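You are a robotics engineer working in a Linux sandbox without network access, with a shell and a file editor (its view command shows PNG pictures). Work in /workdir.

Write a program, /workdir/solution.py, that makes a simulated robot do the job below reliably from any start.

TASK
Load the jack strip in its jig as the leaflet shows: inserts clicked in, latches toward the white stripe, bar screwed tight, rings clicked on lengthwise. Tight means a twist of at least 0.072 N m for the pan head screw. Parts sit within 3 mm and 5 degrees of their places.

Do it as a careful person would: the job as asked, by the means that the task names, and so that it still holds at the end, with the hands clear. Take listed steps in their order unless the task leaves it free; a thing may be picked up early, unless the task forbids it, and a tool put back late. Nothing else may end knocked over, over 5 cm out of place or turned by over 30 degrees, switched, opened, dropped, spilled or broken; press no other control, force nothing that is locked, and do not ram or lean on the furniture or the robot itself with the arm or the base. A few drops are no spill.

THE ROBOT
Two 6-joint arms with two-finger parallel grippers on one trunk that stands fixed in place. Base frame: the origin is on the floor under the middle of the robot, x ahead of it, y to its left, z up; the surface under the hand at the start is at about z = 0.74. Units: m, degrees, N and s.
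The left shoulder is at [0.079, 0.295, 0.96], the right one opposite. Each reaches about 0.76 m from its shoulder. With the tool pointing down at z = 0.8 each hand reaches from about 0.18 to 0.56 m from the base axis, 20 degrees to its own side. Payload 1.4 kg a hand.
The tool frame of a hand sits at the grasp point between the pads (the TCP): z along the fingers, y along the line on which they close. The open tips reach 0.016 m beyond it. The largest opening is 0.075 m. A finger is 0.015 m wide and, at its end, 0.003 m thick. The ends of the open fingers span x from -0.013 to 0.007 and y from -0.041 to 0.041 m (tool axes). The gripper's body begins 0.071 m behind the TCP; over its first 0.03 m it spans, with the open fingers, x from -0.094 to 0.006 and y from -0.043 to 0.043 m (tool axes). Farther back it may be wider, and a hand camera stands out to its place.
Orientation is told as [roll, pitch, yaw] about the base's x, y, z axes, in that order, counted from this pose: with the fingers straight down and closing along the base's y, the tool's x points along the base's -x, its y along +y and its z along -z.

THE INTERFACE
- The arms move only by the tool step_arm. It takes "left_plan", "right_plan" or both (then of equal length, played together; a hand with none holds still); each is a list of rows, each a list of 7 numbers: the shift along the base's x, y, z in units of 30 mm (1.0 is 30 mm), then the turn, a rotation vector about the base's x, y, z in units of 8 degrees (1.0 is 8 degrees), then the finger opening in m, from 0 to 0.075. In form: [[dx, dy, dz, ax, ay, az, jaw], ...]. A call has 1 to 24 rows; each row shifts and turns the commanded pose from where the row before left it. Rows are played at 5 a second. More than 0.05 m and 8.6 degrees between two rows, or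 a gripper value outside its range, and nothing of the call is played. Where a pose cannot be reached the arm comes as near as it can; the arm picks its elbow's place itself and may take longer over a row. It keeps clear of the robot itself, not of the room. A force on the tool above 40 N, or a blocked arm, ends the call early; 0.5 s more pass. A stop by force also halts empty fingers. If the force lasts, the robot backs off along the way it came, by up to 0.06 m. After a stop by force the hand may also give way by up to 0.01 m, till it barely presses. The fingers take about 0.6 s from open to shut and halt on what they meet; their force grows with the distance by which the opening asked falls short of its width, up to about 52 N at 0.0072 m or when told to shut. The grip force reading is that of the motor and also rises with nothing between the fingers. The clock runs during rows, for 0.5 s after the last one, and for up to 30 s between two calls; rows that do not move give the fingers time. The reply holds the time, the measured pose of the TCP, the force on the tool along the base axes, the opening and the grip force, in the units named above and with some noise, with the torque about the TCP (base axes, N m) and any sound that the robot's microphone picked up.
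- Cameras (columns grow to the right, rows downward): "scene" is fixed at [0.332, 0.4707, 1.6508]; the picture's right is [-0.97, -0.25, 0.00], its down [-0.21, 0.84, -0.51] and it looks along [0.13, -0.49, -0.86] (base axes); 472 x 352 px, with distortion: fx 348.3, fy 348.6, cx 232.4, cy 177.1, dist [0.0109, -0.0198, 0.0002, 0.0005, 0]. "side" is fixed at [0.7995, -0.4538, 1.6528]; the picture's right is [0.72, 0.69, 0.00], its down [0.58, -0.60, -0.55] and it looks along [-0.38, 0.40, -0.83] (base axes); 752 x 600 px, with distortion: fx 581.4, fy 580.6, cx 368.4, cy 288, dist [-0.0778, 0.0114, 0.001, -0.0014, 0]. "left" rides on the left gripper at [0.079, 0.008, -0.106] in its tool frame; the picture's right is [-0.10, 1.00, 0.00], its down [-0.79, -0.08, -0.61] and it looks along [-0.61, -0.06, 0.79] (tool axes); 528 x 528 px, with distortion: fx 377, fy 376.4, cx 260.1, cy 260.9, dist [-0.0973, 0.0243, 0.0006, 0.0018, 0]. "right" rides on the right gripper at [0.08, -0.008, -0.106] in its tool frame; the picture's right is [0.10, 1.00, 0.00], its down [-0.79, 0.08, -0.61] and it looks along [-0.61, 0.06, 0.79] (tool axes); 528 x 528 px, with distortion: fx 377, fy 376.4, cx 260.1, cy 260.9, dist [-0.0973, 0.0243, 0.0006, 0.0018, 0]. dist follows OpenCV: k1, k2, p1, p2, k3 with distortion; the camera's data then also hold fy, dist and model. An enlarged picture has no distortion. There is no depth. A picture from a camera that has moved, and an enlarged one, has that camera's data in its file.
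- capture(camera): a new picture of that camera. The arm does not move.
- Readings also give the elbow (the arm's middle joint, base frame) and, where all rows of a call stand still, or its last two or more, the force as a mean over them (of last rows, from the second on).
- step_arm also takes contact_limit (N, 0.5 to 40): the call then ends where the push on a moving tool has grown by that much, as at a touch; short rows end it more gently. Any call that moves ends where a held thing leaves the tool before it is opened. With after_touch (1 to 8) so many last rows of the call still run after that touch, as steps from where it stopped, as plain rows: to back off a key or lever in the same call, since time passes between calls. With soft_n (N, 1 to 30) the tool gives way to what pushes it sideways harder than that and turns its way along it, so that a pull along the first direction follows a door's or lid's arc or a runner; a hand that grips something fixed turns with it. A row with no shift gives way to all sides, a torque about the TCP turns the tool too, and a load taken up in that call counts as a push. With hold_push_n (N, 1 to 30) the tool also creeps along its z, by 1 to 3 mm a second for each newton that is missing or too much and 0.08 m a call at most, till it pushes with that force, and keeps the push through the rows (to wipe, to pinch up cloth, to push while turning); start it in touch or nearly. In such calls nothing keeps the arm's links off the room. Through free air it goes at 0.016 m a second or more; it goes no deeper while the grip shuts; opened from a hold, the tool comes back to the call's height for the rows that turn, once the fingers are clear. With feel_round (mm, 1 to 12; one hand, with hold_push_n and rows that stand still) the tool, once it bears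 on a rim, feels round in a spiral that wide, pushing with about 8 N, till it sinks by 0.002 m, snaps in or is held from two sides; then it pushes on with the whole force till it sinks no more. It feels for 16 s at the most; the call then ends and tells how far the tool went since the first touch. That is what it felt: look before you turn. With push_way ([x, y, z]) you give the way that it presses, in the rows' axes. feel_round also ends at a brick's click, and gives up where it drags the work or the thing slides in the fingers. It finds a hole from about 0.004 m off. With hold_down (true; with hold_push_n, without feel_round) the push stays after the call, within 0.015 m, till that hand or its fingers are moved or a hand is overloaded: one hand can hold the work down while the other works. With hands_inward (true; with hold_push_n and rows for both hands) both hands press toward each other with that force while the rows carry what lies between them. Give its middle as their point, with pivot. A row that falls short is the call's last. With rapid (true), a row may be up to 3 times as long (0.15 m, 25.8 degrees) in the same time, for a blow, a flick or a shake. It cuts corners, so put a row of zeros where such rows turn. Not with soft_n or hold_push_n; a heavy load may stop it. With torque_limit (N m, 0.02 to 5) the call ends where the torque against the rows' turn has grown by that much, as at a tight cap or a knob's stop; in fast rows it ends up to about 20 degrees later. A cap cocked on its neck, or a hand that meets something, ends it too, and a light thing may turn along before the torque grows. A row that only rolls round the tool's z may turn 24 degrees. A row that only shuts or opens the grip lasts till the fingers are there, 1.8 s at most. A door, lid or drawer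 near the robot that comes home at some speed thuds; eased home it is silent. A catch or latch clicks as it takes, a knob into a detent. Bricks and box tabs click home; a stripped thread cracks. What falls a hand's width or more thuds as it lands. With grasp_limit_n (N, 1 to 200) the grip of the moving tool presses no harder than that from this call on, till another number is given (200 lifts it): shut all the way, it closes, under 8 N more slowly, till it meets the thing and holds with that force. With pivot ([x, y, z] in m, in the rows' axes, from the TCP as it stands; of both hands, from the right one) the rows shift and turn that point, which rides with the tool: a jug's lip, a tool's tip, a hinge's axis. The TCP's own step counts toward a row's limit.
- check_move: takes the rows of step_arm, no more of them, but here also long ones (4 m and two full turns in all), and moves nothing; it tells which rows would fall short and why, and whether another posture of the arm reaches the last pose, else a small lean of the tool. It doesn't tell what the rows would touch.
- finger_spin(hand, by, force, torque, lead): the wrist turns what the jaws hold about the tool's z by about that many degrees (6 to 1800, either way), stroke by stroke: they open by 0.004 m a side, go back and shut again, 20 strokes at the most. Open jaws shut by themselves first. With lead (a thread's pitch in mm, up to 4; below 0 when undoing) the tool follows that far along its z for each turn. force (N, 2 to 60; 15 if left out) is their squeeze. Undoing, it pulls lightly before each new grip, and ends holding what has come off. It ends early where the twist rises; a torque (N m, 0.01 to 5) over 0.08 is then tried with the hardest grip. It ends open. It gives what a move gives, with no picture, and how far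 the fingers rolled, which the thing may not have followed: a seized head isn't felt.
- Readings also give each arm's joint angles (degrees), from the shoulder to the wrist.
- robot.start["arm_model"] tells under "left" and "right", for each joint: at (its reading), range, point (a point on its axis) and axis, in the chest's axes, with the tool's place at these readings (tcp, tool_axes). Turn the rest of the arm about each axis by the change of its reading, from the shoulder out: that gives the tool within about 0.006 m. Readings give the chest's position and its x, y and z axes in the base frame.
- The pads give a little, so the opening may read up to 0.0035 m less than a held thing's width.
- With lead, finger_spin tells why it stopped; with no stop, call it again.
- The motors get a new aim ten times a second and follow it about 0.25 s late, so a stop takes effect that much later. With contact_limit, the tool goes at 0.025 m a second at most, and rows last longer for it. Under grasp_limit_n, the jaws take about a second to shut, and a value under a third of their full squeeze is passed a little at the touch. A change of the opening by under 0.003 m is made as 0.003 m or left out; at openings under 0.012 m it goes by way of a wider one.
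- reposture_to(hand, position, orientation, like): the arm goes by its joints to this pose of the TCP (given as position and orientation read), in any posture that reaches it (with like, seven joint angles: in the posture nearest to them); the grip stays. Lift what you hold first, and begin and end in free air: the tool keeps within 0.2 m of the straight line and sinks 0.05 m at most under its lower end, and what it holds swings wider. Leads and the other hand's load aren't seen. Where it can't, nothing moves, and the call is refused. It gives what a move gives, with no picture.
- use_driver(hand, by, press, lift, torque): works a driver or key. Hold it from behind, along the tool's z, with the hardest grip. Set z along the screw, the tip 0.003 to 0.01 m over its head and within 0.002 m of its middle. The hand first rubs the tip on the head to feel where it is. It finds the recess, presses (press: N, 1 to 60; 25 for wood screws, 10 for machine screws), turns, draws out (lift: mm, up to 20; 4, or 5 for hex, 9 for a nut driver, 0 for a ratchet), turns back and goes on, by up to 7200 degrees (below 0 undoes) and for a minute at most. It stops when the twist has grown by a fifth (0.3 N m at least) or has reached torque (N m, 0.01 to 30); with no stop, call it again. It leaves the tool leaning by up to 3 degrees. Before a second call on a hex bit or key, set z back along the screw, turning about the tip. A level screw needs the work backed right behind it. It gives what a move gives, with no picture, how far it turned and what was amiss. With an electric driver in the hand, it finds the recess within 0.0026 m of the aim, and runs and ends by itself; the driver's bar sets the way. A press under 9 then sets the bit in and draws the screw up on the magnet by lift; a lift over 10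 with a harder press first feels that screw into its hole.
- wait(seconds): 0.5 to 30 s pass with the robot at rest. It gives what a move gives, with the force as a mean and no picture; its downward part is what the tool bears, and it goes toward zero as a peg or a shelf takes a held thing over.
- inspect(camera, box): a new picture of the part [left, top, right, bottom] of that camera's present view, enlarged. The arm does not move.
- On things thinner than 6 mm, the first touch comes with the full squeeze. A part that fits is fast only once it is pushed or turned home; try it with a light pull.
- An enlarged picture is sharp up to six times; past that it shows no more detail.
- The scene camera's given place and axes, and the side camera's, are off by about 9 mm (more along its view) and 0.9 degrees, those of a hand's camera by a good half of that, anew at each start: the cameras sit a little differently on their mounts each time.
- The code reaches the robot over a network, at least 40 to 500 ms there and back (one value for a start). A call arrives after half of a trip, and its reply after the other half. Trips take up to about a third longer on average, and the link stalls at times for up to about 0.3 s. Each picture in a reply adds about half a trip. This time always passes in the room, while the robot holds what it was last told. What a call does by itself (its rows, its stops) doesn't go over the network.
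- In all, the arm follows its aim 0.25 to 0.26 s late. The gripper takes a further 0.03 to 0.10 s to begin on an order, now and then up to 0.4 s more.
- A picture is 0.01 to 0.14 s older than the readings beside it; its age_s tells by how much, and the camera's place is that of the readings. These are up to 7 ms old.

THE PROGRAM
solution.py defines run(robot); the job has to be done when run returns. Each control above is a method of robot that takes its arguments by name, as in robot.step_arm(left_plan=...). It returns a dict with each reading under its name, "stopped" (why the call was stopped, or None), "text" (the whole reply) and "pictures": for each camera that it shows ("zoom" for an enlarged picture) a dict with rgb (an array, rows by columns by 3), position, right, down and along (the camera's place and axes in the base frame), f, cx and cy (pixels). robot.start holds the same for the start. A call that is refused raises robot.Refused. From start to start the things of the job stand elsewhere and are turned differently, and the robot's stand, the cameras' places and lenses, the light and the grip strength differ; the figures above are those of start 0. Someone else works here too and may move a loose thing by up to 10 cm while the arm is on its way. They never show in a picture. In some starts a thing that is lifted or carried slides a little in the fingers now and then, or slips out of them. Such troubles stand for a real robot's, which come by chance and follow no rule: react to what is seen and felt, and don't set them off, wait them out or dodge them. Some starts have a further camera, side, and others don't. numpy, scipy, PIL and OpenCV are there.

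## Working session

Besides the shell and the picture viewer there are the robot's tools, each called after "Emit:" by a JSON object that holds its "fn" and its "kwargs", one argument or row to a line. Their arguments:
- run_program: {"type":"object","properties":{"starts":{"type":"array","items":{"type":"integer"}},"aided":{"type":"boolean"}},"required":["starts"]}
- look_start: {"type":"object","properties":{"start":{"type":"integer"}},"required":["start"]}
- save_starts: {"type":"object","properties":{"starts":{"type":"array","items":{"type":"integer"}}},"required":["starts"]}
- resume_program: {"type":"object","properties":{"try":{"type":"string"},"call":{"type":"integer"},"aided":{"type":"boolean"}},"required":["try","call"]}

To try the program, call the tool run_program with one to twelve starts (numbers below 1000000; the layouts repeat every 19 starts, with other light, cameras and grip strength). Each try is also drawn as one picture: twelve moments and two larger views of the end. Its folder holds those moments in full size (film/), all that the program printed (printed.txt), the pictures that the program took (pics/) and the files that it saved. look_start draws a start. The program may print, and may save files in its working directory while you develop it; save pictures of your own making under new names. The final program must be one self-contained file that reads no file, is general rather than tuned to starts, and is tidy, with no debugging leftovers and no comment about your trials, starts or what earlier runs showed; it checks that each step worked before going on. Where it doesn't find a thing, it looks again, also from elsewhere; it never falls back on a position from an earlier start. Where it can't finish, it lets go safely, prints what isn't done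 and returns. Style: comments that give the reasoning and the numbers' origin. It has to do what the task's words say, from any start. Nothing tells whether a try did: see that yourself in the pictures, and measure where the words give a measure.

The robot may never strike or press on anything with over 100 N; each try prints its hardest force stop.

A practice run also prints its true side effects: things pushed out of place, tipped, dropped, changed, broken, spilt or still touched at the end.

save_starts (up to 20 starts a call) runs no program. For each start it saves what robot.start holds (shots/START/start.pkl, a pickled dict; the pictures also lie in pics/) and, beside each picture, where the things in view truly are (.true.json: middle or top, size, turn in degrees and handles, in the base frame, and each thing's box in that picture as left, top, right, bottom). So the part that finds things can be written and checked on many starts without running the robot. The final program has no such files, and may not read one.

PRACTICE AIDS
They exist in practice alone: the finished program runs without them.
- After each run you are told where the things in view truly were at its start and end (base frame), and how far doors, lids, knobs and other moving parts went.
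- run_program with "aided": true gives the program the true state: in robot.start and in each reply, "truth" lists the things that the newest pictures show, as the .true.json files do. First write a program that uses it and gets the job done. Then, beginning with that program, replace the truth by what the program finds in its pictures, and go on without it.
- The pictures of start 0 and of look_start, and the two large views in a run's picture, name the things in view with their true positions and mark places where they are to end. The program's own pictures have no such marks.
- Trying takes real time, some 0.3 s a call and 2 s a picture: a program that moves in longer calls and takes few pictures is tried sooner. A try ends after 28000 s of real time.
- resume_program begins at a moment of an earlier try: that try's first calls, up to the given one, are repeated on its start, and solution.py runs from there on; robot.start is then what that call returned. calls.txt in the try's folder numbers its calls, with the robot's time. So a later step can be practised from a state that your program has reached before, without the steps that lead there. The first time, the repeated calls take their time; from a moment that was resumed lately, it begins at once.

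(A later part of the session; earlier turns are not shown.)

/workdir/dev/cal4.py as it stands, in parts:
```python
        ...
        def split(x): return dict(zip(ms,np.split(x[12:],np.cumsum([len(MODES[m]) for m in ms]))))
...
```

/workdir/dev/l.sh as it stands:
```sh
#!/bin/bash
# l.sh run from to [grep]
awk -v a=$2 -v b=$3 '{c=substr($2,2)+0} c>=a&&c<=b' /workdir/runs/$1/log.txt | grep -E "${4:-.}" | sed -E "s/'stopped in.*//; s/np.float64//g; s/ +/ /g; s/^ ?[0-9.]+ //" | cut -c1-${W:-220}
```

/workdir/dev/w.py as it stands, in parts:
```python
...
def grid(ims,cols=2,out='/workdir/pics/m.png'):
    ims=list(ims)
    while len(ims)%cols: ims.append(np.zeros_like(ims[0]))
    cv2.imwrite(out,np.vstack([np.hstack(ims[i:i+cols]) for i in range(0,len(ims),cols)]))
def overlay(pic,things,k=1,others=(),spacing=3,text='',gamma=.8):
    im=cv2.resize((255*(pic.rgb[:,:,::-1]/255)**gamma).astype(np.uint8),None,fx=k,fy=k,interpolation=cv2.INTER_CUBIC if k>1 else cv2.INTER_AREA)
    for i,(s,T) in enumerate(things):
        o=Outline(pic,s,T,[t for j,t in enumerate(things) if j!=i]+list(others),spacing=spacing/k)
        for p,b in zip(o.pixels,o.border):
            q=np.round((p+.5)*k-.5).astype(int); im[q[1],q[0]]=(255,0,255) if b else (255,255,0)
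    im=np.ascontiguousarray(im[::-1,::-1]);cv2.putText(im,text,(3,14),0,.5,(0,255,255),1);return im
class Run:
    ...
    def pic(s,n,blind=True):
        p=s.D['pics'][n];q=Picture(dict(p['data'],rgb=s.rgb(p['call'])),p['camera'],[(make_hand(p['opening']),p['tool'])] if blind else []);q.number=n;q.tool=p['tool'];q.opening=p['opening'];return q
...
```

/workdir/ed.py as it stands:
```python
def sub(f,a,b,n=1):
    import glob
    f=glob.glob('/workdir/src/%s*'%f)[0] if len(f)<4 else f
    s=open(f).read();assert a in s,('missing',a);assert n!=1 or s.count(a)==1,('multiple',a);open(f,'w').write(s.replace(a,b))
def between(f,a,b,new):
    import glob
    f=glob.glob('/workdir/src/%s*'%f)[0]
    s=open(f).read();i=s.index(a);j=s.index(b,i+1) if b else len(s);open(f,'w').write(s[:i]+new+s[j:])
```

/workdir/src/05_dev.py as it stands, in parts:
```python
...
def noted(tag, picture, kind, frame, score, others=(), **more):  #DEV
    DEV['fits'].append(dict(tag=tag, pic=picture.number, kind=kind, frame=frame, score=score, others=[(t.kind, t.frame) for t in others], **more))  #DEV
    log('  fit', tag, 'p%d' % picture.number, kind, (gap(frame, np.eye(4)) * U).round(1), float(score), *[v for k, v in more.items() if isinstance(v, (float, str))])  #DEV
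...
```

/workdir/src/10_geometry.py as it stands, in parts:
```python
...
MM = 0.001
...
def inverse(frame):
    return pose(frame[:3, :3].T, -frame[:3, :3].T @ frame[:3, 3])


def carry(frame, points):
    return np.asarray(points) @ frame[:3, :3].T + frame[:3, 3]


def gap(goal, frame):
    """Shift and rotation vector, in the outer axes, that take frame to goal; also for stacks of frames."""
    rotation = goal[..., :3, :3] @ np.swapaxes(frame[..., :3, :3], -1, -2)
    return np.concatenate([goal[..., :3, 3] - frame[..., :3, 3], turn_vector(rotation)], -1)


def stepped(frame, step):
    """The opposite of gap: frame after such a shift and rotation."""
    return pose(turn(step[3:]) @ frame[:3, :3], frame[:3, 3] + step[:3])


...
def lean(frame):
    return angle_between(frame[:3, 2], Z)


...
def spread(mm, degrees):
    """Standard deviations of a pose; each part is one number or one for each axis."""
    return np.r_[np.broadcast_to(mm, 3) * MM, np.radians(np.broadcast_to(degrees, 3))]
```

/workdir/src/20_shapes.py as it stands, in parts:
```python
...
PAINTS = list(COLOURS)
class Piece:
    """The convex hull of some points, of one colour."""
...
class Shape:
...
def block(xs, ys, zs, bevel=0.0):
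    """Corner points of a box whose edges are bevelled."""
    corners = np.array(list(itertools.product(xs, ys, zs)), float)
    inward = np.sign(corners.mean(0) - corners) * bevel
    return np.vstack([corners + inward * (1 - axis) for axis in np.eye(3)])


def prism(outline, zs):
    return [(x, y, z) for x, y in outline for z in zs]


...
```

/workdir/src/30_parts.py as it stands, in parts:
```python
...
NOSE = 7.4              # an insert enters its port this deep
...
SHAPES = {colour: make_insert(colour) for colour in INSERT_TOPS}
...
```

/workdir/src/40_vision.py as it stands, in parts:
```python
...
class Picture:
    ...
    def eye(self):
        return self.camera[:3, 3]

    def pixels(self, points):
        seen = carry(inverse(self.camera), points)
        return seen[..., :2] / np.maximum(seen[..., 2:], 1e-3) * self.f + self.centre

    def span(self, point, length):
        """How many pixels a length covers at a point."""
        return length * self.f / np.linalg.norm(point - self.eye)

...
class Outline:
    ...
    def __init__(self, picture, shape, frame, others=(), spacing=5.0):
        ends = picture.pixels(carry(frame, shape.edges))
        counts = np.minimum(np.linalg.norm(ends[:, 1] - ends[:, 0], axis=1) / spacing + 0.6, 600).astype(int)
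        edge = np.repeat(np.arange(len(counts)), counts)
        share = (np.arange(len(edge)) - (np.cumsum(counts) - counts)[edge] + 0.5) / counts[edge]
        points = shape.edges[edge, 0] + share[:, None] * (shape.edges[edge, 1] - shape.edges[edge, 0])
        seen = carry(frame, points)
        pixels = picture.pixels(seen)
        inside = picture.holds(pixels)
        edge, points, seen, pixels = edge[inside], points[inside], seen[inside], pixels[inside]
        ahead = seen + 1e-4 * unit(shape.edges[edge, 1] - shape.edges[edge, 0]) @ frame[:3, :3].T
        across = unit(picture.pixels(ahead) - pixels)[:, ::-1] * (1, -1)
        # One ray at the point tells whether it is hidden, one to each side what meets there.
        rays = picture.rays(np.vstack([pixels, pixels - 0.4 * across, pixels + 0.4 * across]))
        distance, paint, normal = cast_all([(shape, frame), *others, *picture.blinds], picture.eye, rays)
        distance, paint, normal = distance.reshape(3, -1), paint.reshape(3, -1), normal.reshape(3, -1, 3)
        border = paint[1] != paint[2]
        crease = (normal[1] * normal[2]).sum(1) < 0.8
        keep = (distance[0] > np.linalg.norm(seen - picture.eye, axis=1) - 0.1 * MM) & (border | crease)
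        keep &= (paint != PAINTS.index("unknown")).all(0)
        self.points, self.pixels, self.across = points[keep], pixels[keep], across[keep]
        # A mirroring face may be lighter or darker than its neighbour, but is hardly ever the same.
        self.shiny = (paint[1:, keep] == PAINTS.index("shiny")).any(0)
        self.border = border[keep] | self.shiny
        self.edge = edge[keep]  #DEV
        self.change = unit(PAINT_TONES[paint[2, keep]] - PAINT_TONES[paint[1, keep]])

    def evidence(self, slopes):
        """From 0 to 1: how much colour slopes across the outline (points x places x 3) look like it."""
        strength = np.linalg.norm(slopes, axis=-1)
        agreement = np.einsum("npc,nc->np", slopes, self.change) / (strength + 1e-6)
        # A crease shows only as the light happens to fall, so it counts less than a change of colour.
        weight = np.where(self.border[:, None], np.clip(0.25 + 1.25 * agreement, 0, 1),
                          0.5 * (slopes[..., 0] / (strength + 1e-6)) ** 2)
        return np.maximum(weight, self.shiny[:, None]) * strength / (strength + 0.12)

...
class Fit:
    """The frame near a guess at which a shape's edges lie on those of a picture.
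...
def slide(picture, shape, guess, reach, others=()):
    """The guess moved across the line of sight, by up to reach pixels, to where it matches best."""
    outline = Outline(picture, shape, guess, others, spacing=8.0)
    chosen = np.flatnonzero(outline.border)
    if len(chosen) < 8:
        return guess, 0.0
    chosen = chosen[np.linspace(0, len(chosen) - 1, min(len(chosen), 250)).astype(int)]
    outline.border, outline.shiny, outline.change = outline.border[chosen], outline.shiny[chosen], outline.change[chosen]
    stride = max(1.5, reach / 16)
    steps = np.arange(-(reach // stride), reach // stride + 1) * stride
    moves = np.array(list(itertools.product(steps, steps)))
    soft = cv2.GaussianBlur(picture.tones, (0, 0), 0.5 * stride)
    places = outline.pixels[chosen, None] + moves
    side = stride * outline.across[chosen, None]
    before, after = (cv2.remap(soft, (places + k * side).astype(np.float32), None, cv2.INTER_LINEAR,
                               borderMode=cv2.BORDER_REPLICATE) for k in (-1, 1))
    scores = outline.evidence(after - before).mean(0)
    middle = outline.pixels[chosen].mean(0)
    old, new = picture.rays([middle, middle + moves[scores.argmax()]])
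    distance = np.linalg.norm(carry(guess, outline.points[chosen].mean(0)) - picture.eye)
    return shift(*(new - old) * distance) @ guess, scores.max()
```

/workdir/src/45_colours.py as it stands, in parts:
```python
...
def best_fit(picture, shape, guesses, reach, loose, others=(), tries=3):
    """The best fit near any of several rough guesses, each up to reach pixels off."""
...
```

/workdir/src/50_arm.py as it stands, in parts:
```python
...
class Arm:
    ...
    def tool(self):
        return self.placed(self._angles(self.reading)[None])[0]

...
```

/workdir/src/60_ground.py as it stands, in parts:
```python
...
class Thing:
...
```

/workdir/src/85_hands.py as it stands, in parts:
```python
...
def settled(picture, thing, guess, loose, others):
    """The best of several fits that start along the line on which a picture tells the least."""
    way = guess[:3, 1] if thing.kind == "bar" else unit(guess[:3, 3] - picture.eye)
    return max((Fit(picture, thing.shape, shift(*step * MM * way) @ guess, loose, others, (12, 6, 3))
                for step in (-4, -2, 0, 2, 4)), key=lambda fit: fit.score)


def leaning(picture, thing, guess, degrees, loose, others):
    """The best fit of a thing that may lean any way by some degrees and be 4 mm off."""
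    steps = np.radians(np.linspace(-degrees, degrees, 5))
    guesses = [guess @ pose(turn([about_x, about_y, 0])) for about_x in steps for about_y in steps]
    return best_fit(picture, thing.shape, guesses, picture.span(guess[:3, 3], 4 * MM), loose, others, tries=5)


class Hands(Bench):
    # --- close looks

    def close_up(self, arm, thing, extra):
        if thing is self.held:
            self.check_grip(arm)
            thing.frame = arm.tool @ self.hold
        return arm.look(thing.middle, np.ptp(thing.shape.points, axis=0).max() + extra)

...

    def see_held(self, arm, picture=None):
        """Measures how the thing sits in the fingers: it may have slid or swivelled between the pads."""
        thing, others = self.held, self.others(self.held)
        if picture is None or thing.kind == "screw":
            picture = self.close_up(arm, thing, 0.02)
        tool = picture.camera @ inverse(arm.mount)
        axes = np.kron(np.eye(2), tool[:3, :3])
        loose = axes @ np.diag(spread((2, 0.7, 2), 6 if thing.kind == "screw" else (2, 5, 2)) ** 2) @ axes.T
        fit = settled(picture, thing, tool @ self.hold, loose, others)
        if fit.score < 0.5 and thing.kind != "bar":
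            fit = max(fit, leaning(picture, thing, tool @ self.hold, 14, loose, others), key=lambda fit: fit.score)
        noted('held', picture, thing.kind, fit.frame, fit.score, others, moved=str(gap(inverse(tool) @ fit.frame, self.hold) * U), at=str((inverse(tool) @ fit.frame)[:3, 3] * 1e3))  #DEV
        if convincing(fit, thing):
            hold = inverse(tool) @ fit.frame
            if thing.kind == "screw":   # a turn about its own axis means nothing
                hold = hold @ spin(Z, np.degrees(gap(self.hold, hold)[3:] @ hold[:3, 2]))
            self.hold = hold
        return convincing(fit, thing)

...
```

```bash
cd /workdir/dev && W=190 ./l.sh 018_start33 488 503 'take|at grip|gripped|TRUE pan|mv l|fit (tie|spot|held)' | sed -E 's/ T \[[^]]*\]//'; echo; W=190 ./l.sh 018_start34 645 660 'take|at grip|gripped|TRUE pan|mv l|fit (tie|spot|held)' | sed -E 's/ T \[[^]]*\]//'
```

```text
c488 mv l 27 [ 88.5 360.3 32.2] lag [ 1.4 -4.4 3. 0.6 -0.3 -1.4] F [-11.4 -2.6 0.2] jaw 21.30 0.20 
c489 mv l 27 [ 86.5 364.6 28.2] lag [-0.6 0. -0.9 0.2 0.1 -0.4] F [2.1 0.4 0.7] jaw 21.30 0.10 
c490 fit tie p297 holder [ 91.8 336.5 -14.5 -0.7 -0.1 -179.9] 0.63 [ 2.91 -0.36 -1.68]
c491 fit spot p299 screw [ 88.6 360.2 -19.7 -0.9 1.6 179. ] 0.49 [-0.26 -1.47 -1.06 -0.94 -0.46 0.04]
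c492 mv l 2 [ 86.1 363.6 14.8] lag [-0.5 0. 1.8 0.4 0.2 -0.4] F [ 0.7 -0.6 2.2] jaw 21.30 0.10 
c493 mv l 3 [ 86.5 362.9 3.1] lag [-0.5 -0.7 0.9 0.1 -0.2 -0.4] F [11.5 3.3 0.5] jaw 21.30 0.00 
c494 mv l 1 [ 86.3 363.1 2.7] lag [-0.8 -0.9 0.6 -0. -0.2 -0.6] F [8.5 1.6 0.1] jaw 21.30 0.10 
c495 mv l 1 [ 87.5 363.4 2.9] lag [ 0.2 -0.8 0.5 -0.1 -0.1 -0.5] F [6.7 1.2 1.1] jaw 21.30 0.00 
c496 mv l 1 [ 87.3 363.4 2.7] lag [ 0.4 -0.9 0.2 -0.2 0.1 -0.5] F [3.9 0.5 0.7] jaw 21.30 0.10 
c497 mv l 1 [ 87.4 363.9 3.1] lag [ 0.8 -0.5 0.5 -0.2 -0.2 -0.4] F [12.3 2.2 0.2] jaw 21.30 0.30 
c498 mv l 1 [ 87.3 363.9 2.7] lag [ 1. -0.4 0.2 -0.3 -0.3 -0.3] F [ 9. 1.8 -0.3] jaw 21.30 0.10 
c499 mv l 1 [ 87.2 363.9 2.7] lag [ 1.2 -0.2 0. -0.4 -0.3 -0.2] F [8.8 1.7 0.9] jaw 21.30 0.50 
c499 at grip [ 0.48 0.29 -0.29 -0.14 -0.16 0.15]
c500 TRUE pan head screw [0.602, 0.36, 0.76] -88.00 14
c500 mv l 4 [ 87.4 364.1 4.3] lag [ 1.5 -0. 1.6 -0.1 -0.3 -0.1] F [-7.8 -2.3 1.7] jaw 8.20 36.30 
c500 gripped [ 0.73 0.51 1.3 0.09 -0.16 0.26]
c501 TRUE pan head screw [0.6, 0.36, 0.78] -88.00 15
c501 mv l 5 [ 86.5 363.2 25.1] lag [-0.3 -0.4 -2.9 -0. 0.3 0.1] F [ 0.6 -0.1 -2.7] jaw 8.20 36.60 
c502 TRUE pan head screw [0.601, 0.36, 0.78] -88.00 15
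c502 fit held p300 screw [ 87.1 359.5 3.6 -22.2 -2.2 -178.4] 0.56 [ -0.94 2.73 -2.08 -12.57 -6.84 -2.24] [ 0.47 2.73 22.23]
c503 TRUE pan head screw [0.508, 0.114, 0.828] -148.00 1
c503 mv l 18 [ 2. 117.9 71. ] lag [1.4 0.4 1. 0.3 0.1 0.2] F [-2.5 1.1 1. ] jaw 8.20 36.20 

c645 mv l 27 [ 89.7 362.2 32.3] lag [ 0.2 -2.9 3. 0.7 -0.5 -1.7] F [-1.8 -0.1 2.3] jaw 21.30 0.00 
c646 mv l 27 [ 89.3 366.6 29.4] lag [-0.2 1.4 0.1 0.4 -0.3 -0.4] F [-5.4 -1.6 0.7] jaw 21.30 0.00 
c647 fit tie p365 holder [ 95.3 334.7 -13.2 -0.3 -0.1 -179.9] 0.56 [ 3.52 -1.87 -0.62]
c648 fit spot p367 screw [ 91.5 361.7 -19. -0.6 0.4 179.4] 0.49 [-0.11 0.35 -0.75 -0.23 -0.21 0.05]
c649 mv l 2 [ 87.3 367. 13.8] lag [-2. 1.3 0.4 0.1 0.1 -0.4] F [-8.9 -1.6 0.4] jaw 21.30 0.00 
c650 mv l 2 [ 88.7 366.4 5.1] lag [-1.6 1.4 1. 0.2 0.1 -0.6] F [-11.6 -2. 1.7] jaw 21.30 0.00 
c651 mv l 1 [ 89. 366. 4.1] lag [-1.5 1.3 0.7 0.1 -0.2 -0.1] F [5.7 3.1 0.7] jaw 21.30 0.00 
c651 at grip [-0.26 0.32 0.6 -0.02 -0.27 0.26]
c652 TRUE pan head screw [0.601, 0.36, 0.757] -87.00 15
c652 mv l 4 [ 89.4 365.2 4. ] lag [-1.1 0.5 0.6 0.2 -0. -0. ] F [5.4 2.2 1.9] jaw 8.10 37.80 
c652 gripped [ 0.14 -0.49 0.5 0.01 -0.14 0.35]
c653 TRUE pan head screw [0.601, 0.36, 0.78] -87.00 15
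c653 mv l 5 [ 89.1 365.8 26.8] lag [-0.2 0.2 -1.6 0.1 0.2 0.2] F [-1.1 -1. -0.7] jaw 8.10 38.00 
c654 fit held p368 screw [ 91.2 359.3 4.1 -22. -5.6 -176.8] 0.58 [ 1.06 2.8 0.31 -13.51 -4.17 -4.61] [ 0.9 2.8 23.58]
c655 TRUE pan head screw [0.507, 0.115, 0.825] -162.00 1
c655 mv l 20 [ 2.8 120.1 71.1] lag [ 0.1 1.4 0.1 0.4 -0.1 0.4] F [0. 0.1 0.9] jaw 8.10 37.40 
c656 fit tie p369 strip [-2. -2.2 -0.6 -0.3 0.1 -0.2] 0.64 [-1.41 -1.94 -1.27]
c657 fit held p371 screw [ 1.8 115. 50.5 -0.2 -0.8 107.6] 0.57 [ 0.33 -0.05 -0.56 0.85 -0.56 -1.68] [ 1.22 2.75 23.02]
c658 TRUE pan head screw [0.507, 0.114, 0.823] -162.00 0
c658 mv l 1 [ 3.8 120.4 70.3] lag [ 0.6 1.8 -0.6 0.3 0. 0.4] F [-7.8 1.8 -0.2] jaw 8.10 37.30 
c659 fit tie p372 strip [-0.6 -0.5 0.1 -0. -0. -0.2] 0.66 [-0.32 -0.53 0.08]
c660 fit held p374 screw [ 1.6 113.7 48.8 -0.1 -0.3 107. ] 0.57 [ 0.12 -0. -0.19 0.42 -0.36 -1.42] [ 1.34 2.75 22.83]
```

```bash
cd /workdir/dev && cat > t3.py <<'E'
from w import *
def merit(f,p,base=.2):
    o=f.outline
    return ((f.support-np.where(o.border,base,base/4)).sum())*np.linalg.norm(f.frame[:3,3]-p.eye)/p.f*5/MM
ims=[]
for r,n in (('018_start31',184),('018_start32',116),('018_start34',112),('018_start34',178),('018_start33',300),('018_start34',368),('018_start34',268),('018_start33',237)):
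    R=Run(r);f=[f for f in R.fits if f['pic']==n and f['tag']=='held'][0];p=R.pic(n);tool=p.tool
    v=np.array(f['moved'][1:-1].split(),float)/U;hold=stepped(inverse(tool)@f['frame'],-v)
    th=Thing(f['kind'],tool@hold);others=[(SHAPES[a],b) for a,b in f['others']]
    axes=np.kron(np.eye(2),tool[:3,:3]);loose=axes@np.diag(spread((2,.7,2),6 if th.kind=='screw' else (2,5,2))**2)@axes.T
    a=settled(p,th,th.frame,loose,others);b=leaning(p,th,th.frame,14,loose,others)
    for g in(a,b): print(r[-2:],n,th.kind,'%.2f n%d merit %.1f %.1f'%(g.score,g.count,merit(g,p),merit(g,p,.1)),(gap(inverse(tool)@g.frame,hold)*U).round(1))
    if n in(184,116,178): ims+=[overlay(p,[(th.shape,g.frame)],.7,others,5) for g in(a,b)]
grid(ims[0::2]+ims[1::2],3)
E
python3 t3.py
```

```text
31 184 red 0.41 n260 merit 57.9 76.8 [ 0.2 -0.3 -1.   0.3  1.7 -0.1]
31 184 red 0.50 n200 merit 48.6 63.7 [ 0.6 -0.3  1.   0.5 11.2  0.3]
32 116 red 0.42 n216 merit 46.4 63.2 [-1.1  0.1  4.   0.8  6.9  0.4]
32 116 red 0.62 n254 merit 67.8 84.4 [ 2.5  0.2 -2.1  0.2 14.   0.6]
34 112 red 0.50 n249 merit 63.2 81.9 [-0.1 -0.   0.1 -0.5  3.6 -0.4]
34 112 red 0.54 n229 merit 46.5 61.8 [ 1.5  0.  -0.1 -0.9 15.4 -1.1]
34 178 yellow 0.55 n305 merit 73.3 94.6 [-2.9  0.1  4.8  0.1 -1.9  0.8]
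34 178 yellow 0.67 n283 merit 99.1 119.0 [-3.   0.1  1.1 -0.2  0.3  0.9]
33 300 screw 0.45 n188 merit 17.2 24.1 [-0.9  1.3 -1.6 -6.9 -5.7 -0.5]
33 300 screw 0.55 n189 merit 24.4 31.3 [ -0.9   2.7  -2.1 -12.6  -6.8  -2.2]
34 368 screw 0.20 n192 merit -0.1 6.7 [-2.3 -0.4  3.8  0.5 -3.   0.1]
34 368 screw 0.58 n208 merit 26.8 33.9 [  1.1   2.8   0.3 -13.5  -4.2  -4.6]
34 268 white 0.22 n171 merit 30.2 44.1 [-1.1 -0.1 -0.1  0.1 -0.1 -0.1]
34 268 white 0.22 n171 merit 30.0 43.9 [-1.  -0.1 -0.3  0.1 -0.2 -0.1]
33 237 white 0.40 n177 merit 43.9 58.2 [-1.4  0.1  0.4 -0.   0.1 -0.1]
33 237 white 0.40 n177 merit 43.9 58.2 [-1.4  0.1  0.4 -0.   0.  -0.1]
```

View /workdir/pics/m.png

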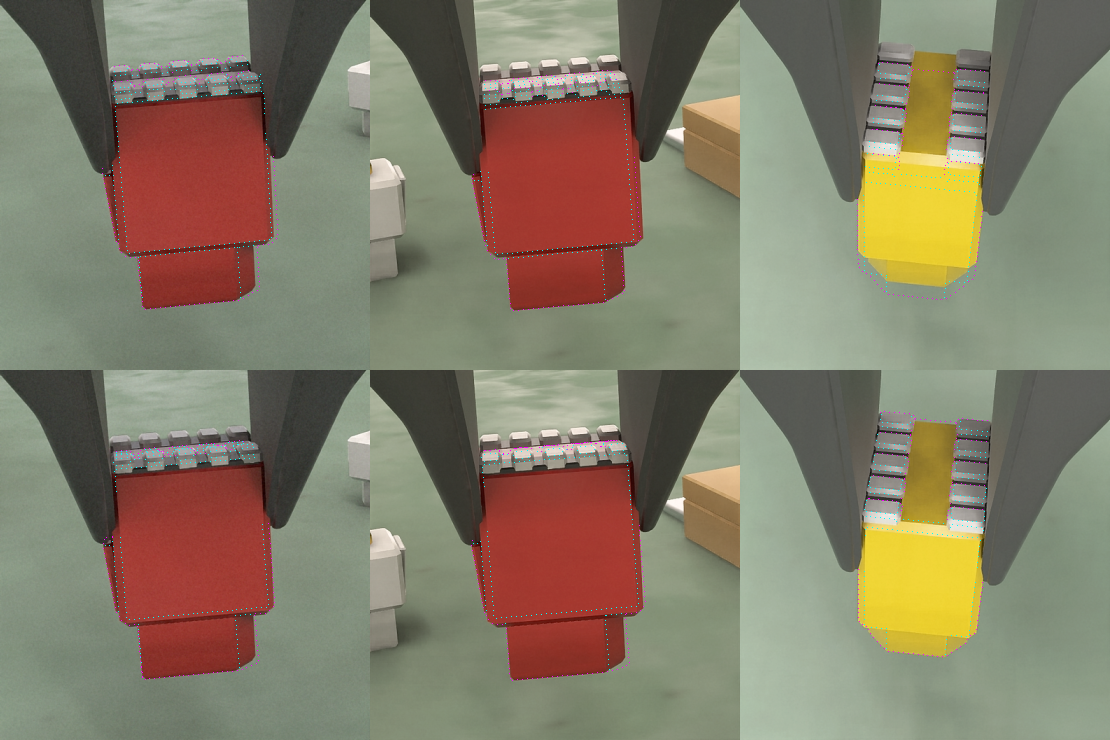

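```bash
cd /workdir && cat ed.py && python3 - <<'E'
from ed import *
sub('40','''        self.shiny = (paint[1:, keep] == PAINTS.index("shiny")).any(0)
        self.border = border[keep] | self.shiny
''','''        shiny, white, table = ((paint[1:, keep] == PAINTS.index(name)).any(0) for name in ("shiny", "white", "table"))
        self.border = border[keep] | shiny
        self.either_way = shiny | (white & table)   # in the hand's shadow, white is darker than the table
''')
sub('40','np.maximum(weight, self.shiny[:, None])','np.maximum(weight, self.either_way[:, None])')
sub('40','''    outline.border, outline.shiny, outline.change = outline.border[chosen], outline.shiny[chosen], outline.change[chosen]
''','')
sub('40','''    def evidence(self, slopes):
        """From 0 to 1: how much colour slopes across the outline (points x places x 3) look like it."""
        strength = np.linalg.norm(slopes, axis=-1)
        agreement = np.einsum("npc,nc->np", slopes, self.change) / (strength + 1e-6)''','''    def evidence(self, slopes, chosen=slice(None)):
        """From 0 to 1: how much colour slopes across the outline (chosen points x places x 3) look like it."""
        strength = np.linalg.norm(slopes, axis=-1)
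        agreement = np.einsum("npc,nc->np", slopes, self.change[chosen]) / (strength + 1e-6)''')
sub('40','np.where(self.border[:, None], np.clip','np.where(self.border[chosen, None], np.clip')
sub('40','self.either_way[:, None]','self.either_way[chosen, None]')
sub('40','outline.evidence(after - before).mean(0)','outline.evidence(after - before, chosen).mean(0)')
between('85','    def see_held(self','        noted(\'held\'','''    def see_held(self, arm, picture=None):
        """Measures how the thing sits in the fingers: it may have slid or swivelled between the pads."""
        thing, others = self.held, self.others(self.held)
        if picture is None or thing.kind == "screw":
            picture = self.close_up(arm, thing, 0.02)
        tool = picture.camera @ inverse(arm.mount)
        fit = between_pads(picture, thing, tool, self.hold, others)
''')
sub('85','class Hands(Bench):','''def between_pads(picture, thing, tool, hold, others):
    """The likeliest fit of a thing that was last known to be held so."""
    guess, axes, round_ = tool @ hold, np.kron(np.eye(2), tool[:3, :3]), thing.kind == "screw"
    loose = axes @ np.diag(spread((2, 0.7, 2), 6 if round_ else (2, 4, 2)) ** 2) @ axes.T
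    slid = slide(picture, thing.shape, guess, picture.span(guess[:3, 3], 8 * MM), others)[0]
    fits = [settled(picture, thing, start, loose, others) for start in (guess, slid)]
    if max(fit.score for fit in fits) < 0.55 and thing.kind != "bar":
        fits.append(leaning(picture, thing, guess, 14, loose, others))
    # Flat faces seldom swivel, and a false swivel of 14 degrees can gain 0.1 by hiding faint edges.
    per_radian = 0.1 if round_ else 0.5
    return max(fits, key=lambda fit: fit.score - per_radian * np.linalg.norm(gap(fit.frame, guess)[3:]))


class Hands(Bench):''')
E
grep -n "def see_held" -A16 src/85_hands.py | cut -c1-130; cd dev; cat > t4.py <<'E'
from w import *
rng=np.random.default_rng(0)
for d in sorted(sum((glob.glob('/workdir/runs/'+a) for a in sys.argv[1:]),[])):
    R=Run(os.path.basename(d));prev=None
    for f in R.fits:
        if f['tag']=='held' and prev in('spot','latch'):
            p=R.pic(f['pic']);tool=p.tool;v=np.array(f['moved'][1:-1].split(),float)/U;hold=stepped(inverse(tool)@f['frame'],-v)
            th=Thing(f['kind'],tool@hold);others=[(SHAPES[a],b) for a,b in f['others']];t=time.time()
            g=between_pads(p,th,tool,hold,others);t=time.time()-t;m=gap(inverse(tool)@g.frame,hold)
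            e=np.array([rng.uniform(-4,4),0,rng.uniform(-4,4),0,rng.uniform(-8,8),0])/U
            h=between_pads(p,th,tool,stepped(hold,e),others)
            print(d[-2:],'p%d'%f['pic'],f['kind'],'%.2f>%.2f'%(f['score'],g.score),(v*U)[[0,2,4]].round(1),(m*U)[[0,2,4]].round(1),'| %.2f'%h.score,(gap(inverse(tool)@h.frame,inverse(tool)@g.frame)*U)[[0,2,4]].round(1),'%.1fs'%t,flush=True)
        prev=f['tag']
E
python3 t4.py '018_start3[13]' > /tmp/o1 & python3 t4.py '018_start3[24]' > /tmp/o2; wait; cat /tmp/o1 /tmp/o2 | sed -E 's/ +/ /g'
```

```text
def sub(f,a,b,n=1):
    import glob
    f=glob.glob('/workdir/src/%s*'%f)[0] if len(f)<4 else f
    s=open(f).read();assert a in s,('missing',a);assert n!=1 or s.count(a)==1,('multiple',a);open(f,'w').write(s.replace(a,b))
def between(f,a,b,new):
    import glob
    f=glob.glob('/workdir/src/%s*'%f)[0]
    s=open(f).read();i=s.index(a);j=s.index(b,i+1) if b else len(s);open(f,'w').write(s[:i]+new+s[j:])
93:    def see_held(self, arm, picture=None):
94-        """Measures how the thing sits in the fingers: it may have slid or swivelled between the pads."""
95-        thing, others = self.held, self.others(self.held)
96-        if picture is None or thing.kind == "screw":
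97-            picture = self.close_up(arm, thing, 0.02)
98-        tool = picture.camera @ inverse(arm.mount)
99-        fit = between_pads(picture, thing, tool, self.hold, others)
100-        noted('held', picture, thing.kind, fit.frame, fit.score, others, moved=str(gap(inverse(tool) @ fit.frame, self.hold) *
101-        if convincing(fit, thing):
102-            hold = inverse(tool) @ fit.frame
103-            if thing.kind == "screw":   # a turn about its own axis means nothing
104-                hold = hold @ spin(Z, np.degrees(gap(self.hold, hold)[3:] @ hold[:3, 2]))
105-            self.hold = hold
106-        return convincing(fit, thing)
107-
108-    # --- picking up
109-
31 p49 blue 0.66>0.68 [-0.2 -0.2 0.1] [-0.3 -0.1 0.1] | 0.67 [ 0. -0.1 -0. ] 0.7s
31 p51 blue 0.65>0.68 [-0.2 -0.2 -0. ] [-0.2 -0.2 -0. ] | 0.68 [ 0. -0. 0.] 0.9s
31 p81 blue 0.54>0.55 [-0.6 -0. 0.5] [-0.6 -0.1 0.4] | 0.54 [-0. 0. 0.] 2.0s
31 p164 blue 0.68>0.71 [-0.1 -0.2 -0. ] [ 0.2 -0.8 -0.1] | 0.71 [-0. 0.1 0. ] 0.7s
31 p184 red 0.54>0.44 [ 1.6 -0.8 13.6] [-2.2 3.6 -1.2] | 0.46 [ 2. -2.8 5.9] 1.5s
33 p45 blue 0.56>0.63 [-1.5 0.6 0. ] [-1.6 0.7 0.1] | 0.63 [ 0. -0.1 -0. ] 0.6s
33 p77 blue 0.58>0.65 [-0.4 0.4 0.2] [-0.4 0.5 0.3] | 0.65 [ 0.1 -0.1 -0.1] 0.6s
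33 p103 blue 0.68>0.70 [-1.2 0.4 0. ] [-1.3 0.4 0. ] | 0.70 [-0. 0.1 0. ] 0.6s
33 p117 red 0.62>0.63 [-0.8 1.6 -0. ] [-0.8 1.5 -0. ] | 0.63 [ 0.1 -0.2 -0. ] 0.7s
33 p139 yellow 0.52>0.58 [-0.8 -0. 0.4] [-0.8 -0. 0.3] | 0.58 [ 0. -0. 0.] 0.7s
33 p171 yellow 0.69>0.70 [-1. 0.4 0. ] [-0.9 0.4 0. ] | 0.71 [ 0. -0.1 -0. ] 0.9s
33 p193 green 0.57>0.57 [-1.7 0.4 1.1] [-1.7 0.4 1.1] | 0.57 [-0. -0. -0.] 0.5s
33 p221 green 0.59>0.59 [-1.5 -0.8 -0.7] [-1.5 -0.8 -0.6] | 0.59 [ 0.2 -0.1 0.9] 0.4s
33 p237 white 0.40>0.46 [-1.4 0.4 0.1] [-1.4 0.4 0. ] | 0.47 [-0. 0. -0.] 1.2s
33 p257 white 0.56>0.57 [-0.6 -0.2 0.1] [-0.5 -0.2 0.1] | 0.57 [-0. 0. 0.] 0.4s
33 p270 bar 0.55>0.55 [0. 1. 0.2] [0. 1. 0.2] | 0.55 [ 0. -0. -0.] 0.3s
33 p300 screw 0.56>0.55 [-0.9 -2.1 -6.8] [-0.9 -2.1 -6.8] | 0.54 [-0.3 0.5 0.1] 1.0s
32 p50 blue 0.63>0.69 [-0.2 -0. 0. ] [-0.2 -0.1 0. ] | 0.69 [ 0. -0. -0.] 0.8s
32 p70 blue 0.62>0.69 [ 0.2 -0.1 0.2] [ 0.2 -0. 0.2] | 0.69 [-0. 0.1 0. ] 0.8s
32 p96 blue 0.59>0.63 [-0. 0.1 0.2] [-0.2 0.4 0.3] | 0.63 [-0. 0. 0.] 0.7s
32 p116 red 0.62>0.62 [ 2.5 -2.2 14. ] [ 2.5 -2.1 14. ] | 0.45 [ -2.5 2.7 -10.2] 1.7s
34 p44 blue 0.64>0.69 [-1.1 -0.2 0. ] [-1.2 0. 0.1] | 0.69 [ 0. -0.1 -0. ] 0.7s
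34 p46 blue 0.54>0.66 [-0.6 -0. 0. ] [-0.6 -0.1 0. ] | 0.66 [-0. 0. 0.] 0.6s
34 p70 blue 0.62>0.69 [-0.7 -0.1 0.3] [-0.7 -0.1 0.3] | 0.69 [ 0. -0. -0.] 0.6s
34 p90 blue 0.61>0.68 [-0.3 -0.6 -0.1] [-0.3 -0.4 -0. ] | 0.69 [-0. 0.1 0. ] 0.6s
34 p112 red 0.51>0.55 [-0.1 0.1 3.6] [-0.1 0.2 4.3] | 0.55 [-0. 0. 0.] 1.7s
34 p114 red 0.59>0.62 [-1.4 -0.1 0.5] [-1.3 -0.3 0.3] | 0.62 [0. 0. 0.] 0.7s
34 p150 yellow 0.54>0.54 [-3. 1.2 0.1] [-2.7 1. 1.5] | 0.55 [ 0. -0. -0.] 2.0s
34 p178 yellow 0.55>0.71 [-2.9 4.8 -1.9] [-3. 1.3 0.4] | 0.71 [ 0. -0.1 -0. ] 0.7s
34 p212 green 0.53>0.54 [-3. -0.6 0.7] [-2.9 -0.9 0.6] | 0.55 [-0.1 0.2 -0.3] 1.0s
34 p214 green 0.56>0.58 [-1.2 -0.3 -1. ] [-1. -0.4 0.6] | 0.57 [-0.3 0.1 -1.6] 0.4s
34 p232 green 0.62>0.62 [-1.3 -0.7 0.1] [-1.2 -0.9 0. ] | 0.62 [-0. 0. -0.] 0.5s
34 p268 white 0.22>0.35 [-1.1 -0.1 -0.1] [-1.1 -0.1 -0.1] | 0.35 [ 0. -0.1 -0. ] 1.0s
34 p282 white 0.65>0.65 [-1.1 0.1 0.3] [-1.1 0.1 0.3] | 0.65 [0. 0. 0.] 0.5s
34 p346 bar 0.57>0.57 [-1.1 1.3 -0.1] [-1.1 1.3 -0.1] | 0.57 [-0. 0.1 -0. ] 0.3s
34 p368 screw 0.58>0.58 [ 1.1 0.3 -4.2] [ 1.1 0.3 -4.2] | 0.58 [ 0.1 -0.1 -0. ] 0.9s
34 p579 screw 0.56>0.56 [-1.6 2.4 -0. ] [-1.6 2.4 -0. ] | 0.56 [ 0.4 -0.6 -0.1] 0.4s
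34 p712 ring 0.71>0.77 [-3.2 8.6 2.6] [-3.8 9.6 1.6] | 0.62 [-0.6 -0.5 -2.7] 0.7s
```

```bash
cd /workdir/dev && cat > t5.py <<'E'
from w import *
ims=[]
for r,n in (('018_start32',116),('018_start34',112),('018_start33',117),('018_start34',150)):
    R=Run(r);f=[f for f in R.fits if f['pic']==n and f['tag']=='held'][0];p=R.pic(n);tool=p.tool
    v=np.array(f['moved'][1:-1].split(),float)/U;hold=stepped(inverse(tool)@f['frame'],-v)
    S=SHAPES[f['kind']];g=best_fit(p,S,[tool@hold],40,spread(3,.3));g=settled(p,Thing(f['kind'],g.frame),g.frame,spread(3,.3),[])
    im=overlay(p,[(S,g.frame)],2.5,[],4);c=(528*2.5-p.pixels(carry(g.frame,[0,0,.028]))*2.5).astype(int)
    ims.append(im[c[1]-170:c[1]+170,c[0]-330:c[0]+330]);print(g.score,lean(g.frame))
grid(ims,2)
E
python3 t5.py
```

```text
0.3871190044886479 0.5506432551791235
0.4781427642836273 0.20253335644172873
0.6323289307357637 0.9680477276464227
0.5538519962471018 0.7906905753625707
```

View /workdir/pics/m.png

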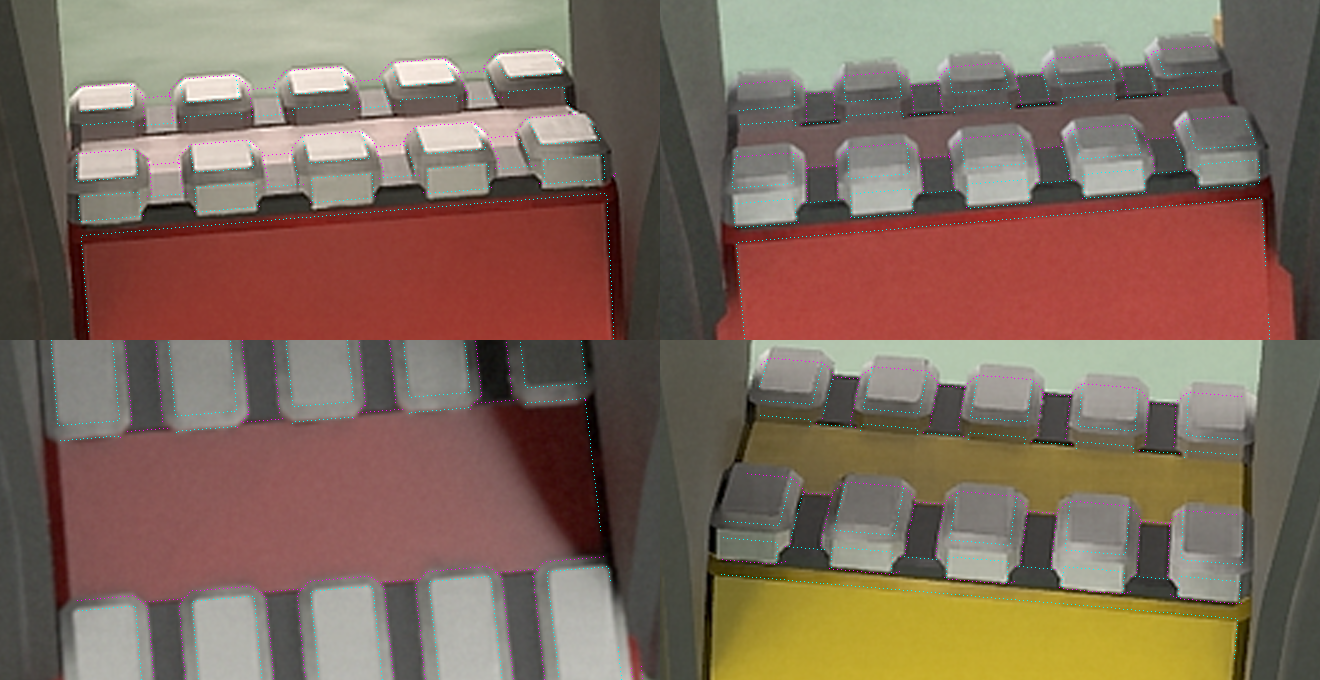

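```bash
cd /workdir/dev && cat > t6.py <<'E'
from w import *
P=[]
for d in sorted(glob.glob('/workdir/runs/018*')):
    R=Run(os.path.basename(d));prev=None
    for f in R.fits:
        if f['tag']=='held' and prev in('spot','latch') and f['kind'] in('blue','red','yellow'):
            p=R.pic(f['pic']);tool=p.tool;v=np.array(f['moved'][1:-1].split(),float)/U;hold=stepped(inverse(tool)@f['frame'],-v)
            g=best_fit(p,SHAPES[f['kind']],[tool@hold],50,spread(3,.3));P.append([p,f['kind'],g.frame])
        prev=f['tag']
def model(colour,top,tt,bt,ti,to,tb,bi,bo):
    nose = [(x, s * y) for x, y in ((8.05, 7.25), (-5.05, 7.25), (-8.05, 4.25)) for s in (-1, 1)]
    latch = [(x, y, z) for y in (-4.5, 4.5) for x, z in ((9.5, 8.4), (10.8, 8.4), (11.85, 18), (9.5, 18))]
    pieces = [Piece(block((-10.5, 10.5), (-8.2, 8.2), (NOSE, top), 1), colour),Piece(prism(nose, (0, NOSE + 1)), colour), Piece(latch, colour)]
    for s in(-1,1):
        pieces += [Piece(block((x - 1.55, x + 1.55), (s * ti, s * to), (top - 1.3, tt), tb), "white") for x in np.arange(-2, 3) * 4.2]
        pieces.append(Piece(block((-8.4, 8.4), (s * bi, s * bo), (top - 1, bt)), "black"))
    return Shape(pieces)
v=np.array([29.45,30.25,29.55,2.9,7.9,.45,3.1,7.7])
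def sc(v):
    S={c:model(c,*v) for c in('blue','red','yellow')};return [Fit(p,S[k],T,spread(3,.3),reaches=(6,3)) for p,k,T in P]
s0=np.array([f.score for f in sc(v)])
for step in(.25,.15,.1):
  for i in range(8):
    c=[v+np.eye(8)[i]*d*step for d in(-2,-1,0,1,2)];c=[x for x in c if x[5]>.1 and x[2]>x[0]+.01];m=[np.mean([f.score for f in sc(x)]) for x in c]
    v=c[np.argmax(m)]
  print(max(m),v,flush=True)
print(s0,np.array([f.score for f in sc(v)]),sep='\n')
E
time python3 t6.py
```

```text
0.6716124696324087 [28.95 30.75 29.55  2.9   7.9   0.45  3.1   7.7 ]
0.6890685179229427 [29.25 30.6  29.4   2.9   7.9   0.45  3.1   7.7 ]
0.6953279389582271 [29.35 30.6  29.5   2.9   7.9   0.45  3.1   7.6 ]
[0.7  0.7  0.64 0.71 0.37 0.71 0.7  0.65 0.4  0.65 0.66 0.71 0.62 0.61 0.72 0.69 0.68 0.69 0.7  0.47 0.67 0.54 0.72]
[0.74 0.73 0.71 0.73 0.46 0.75 0.76 0.7  0.46 0.69 0.73 0.76 0.64 0.66 0.77 0.73 0.73 0.75 0.75 0.58 0.74 0.64 0.79]
real	1m55.137s
user	1m54.492s
sys	0m0.558s
```

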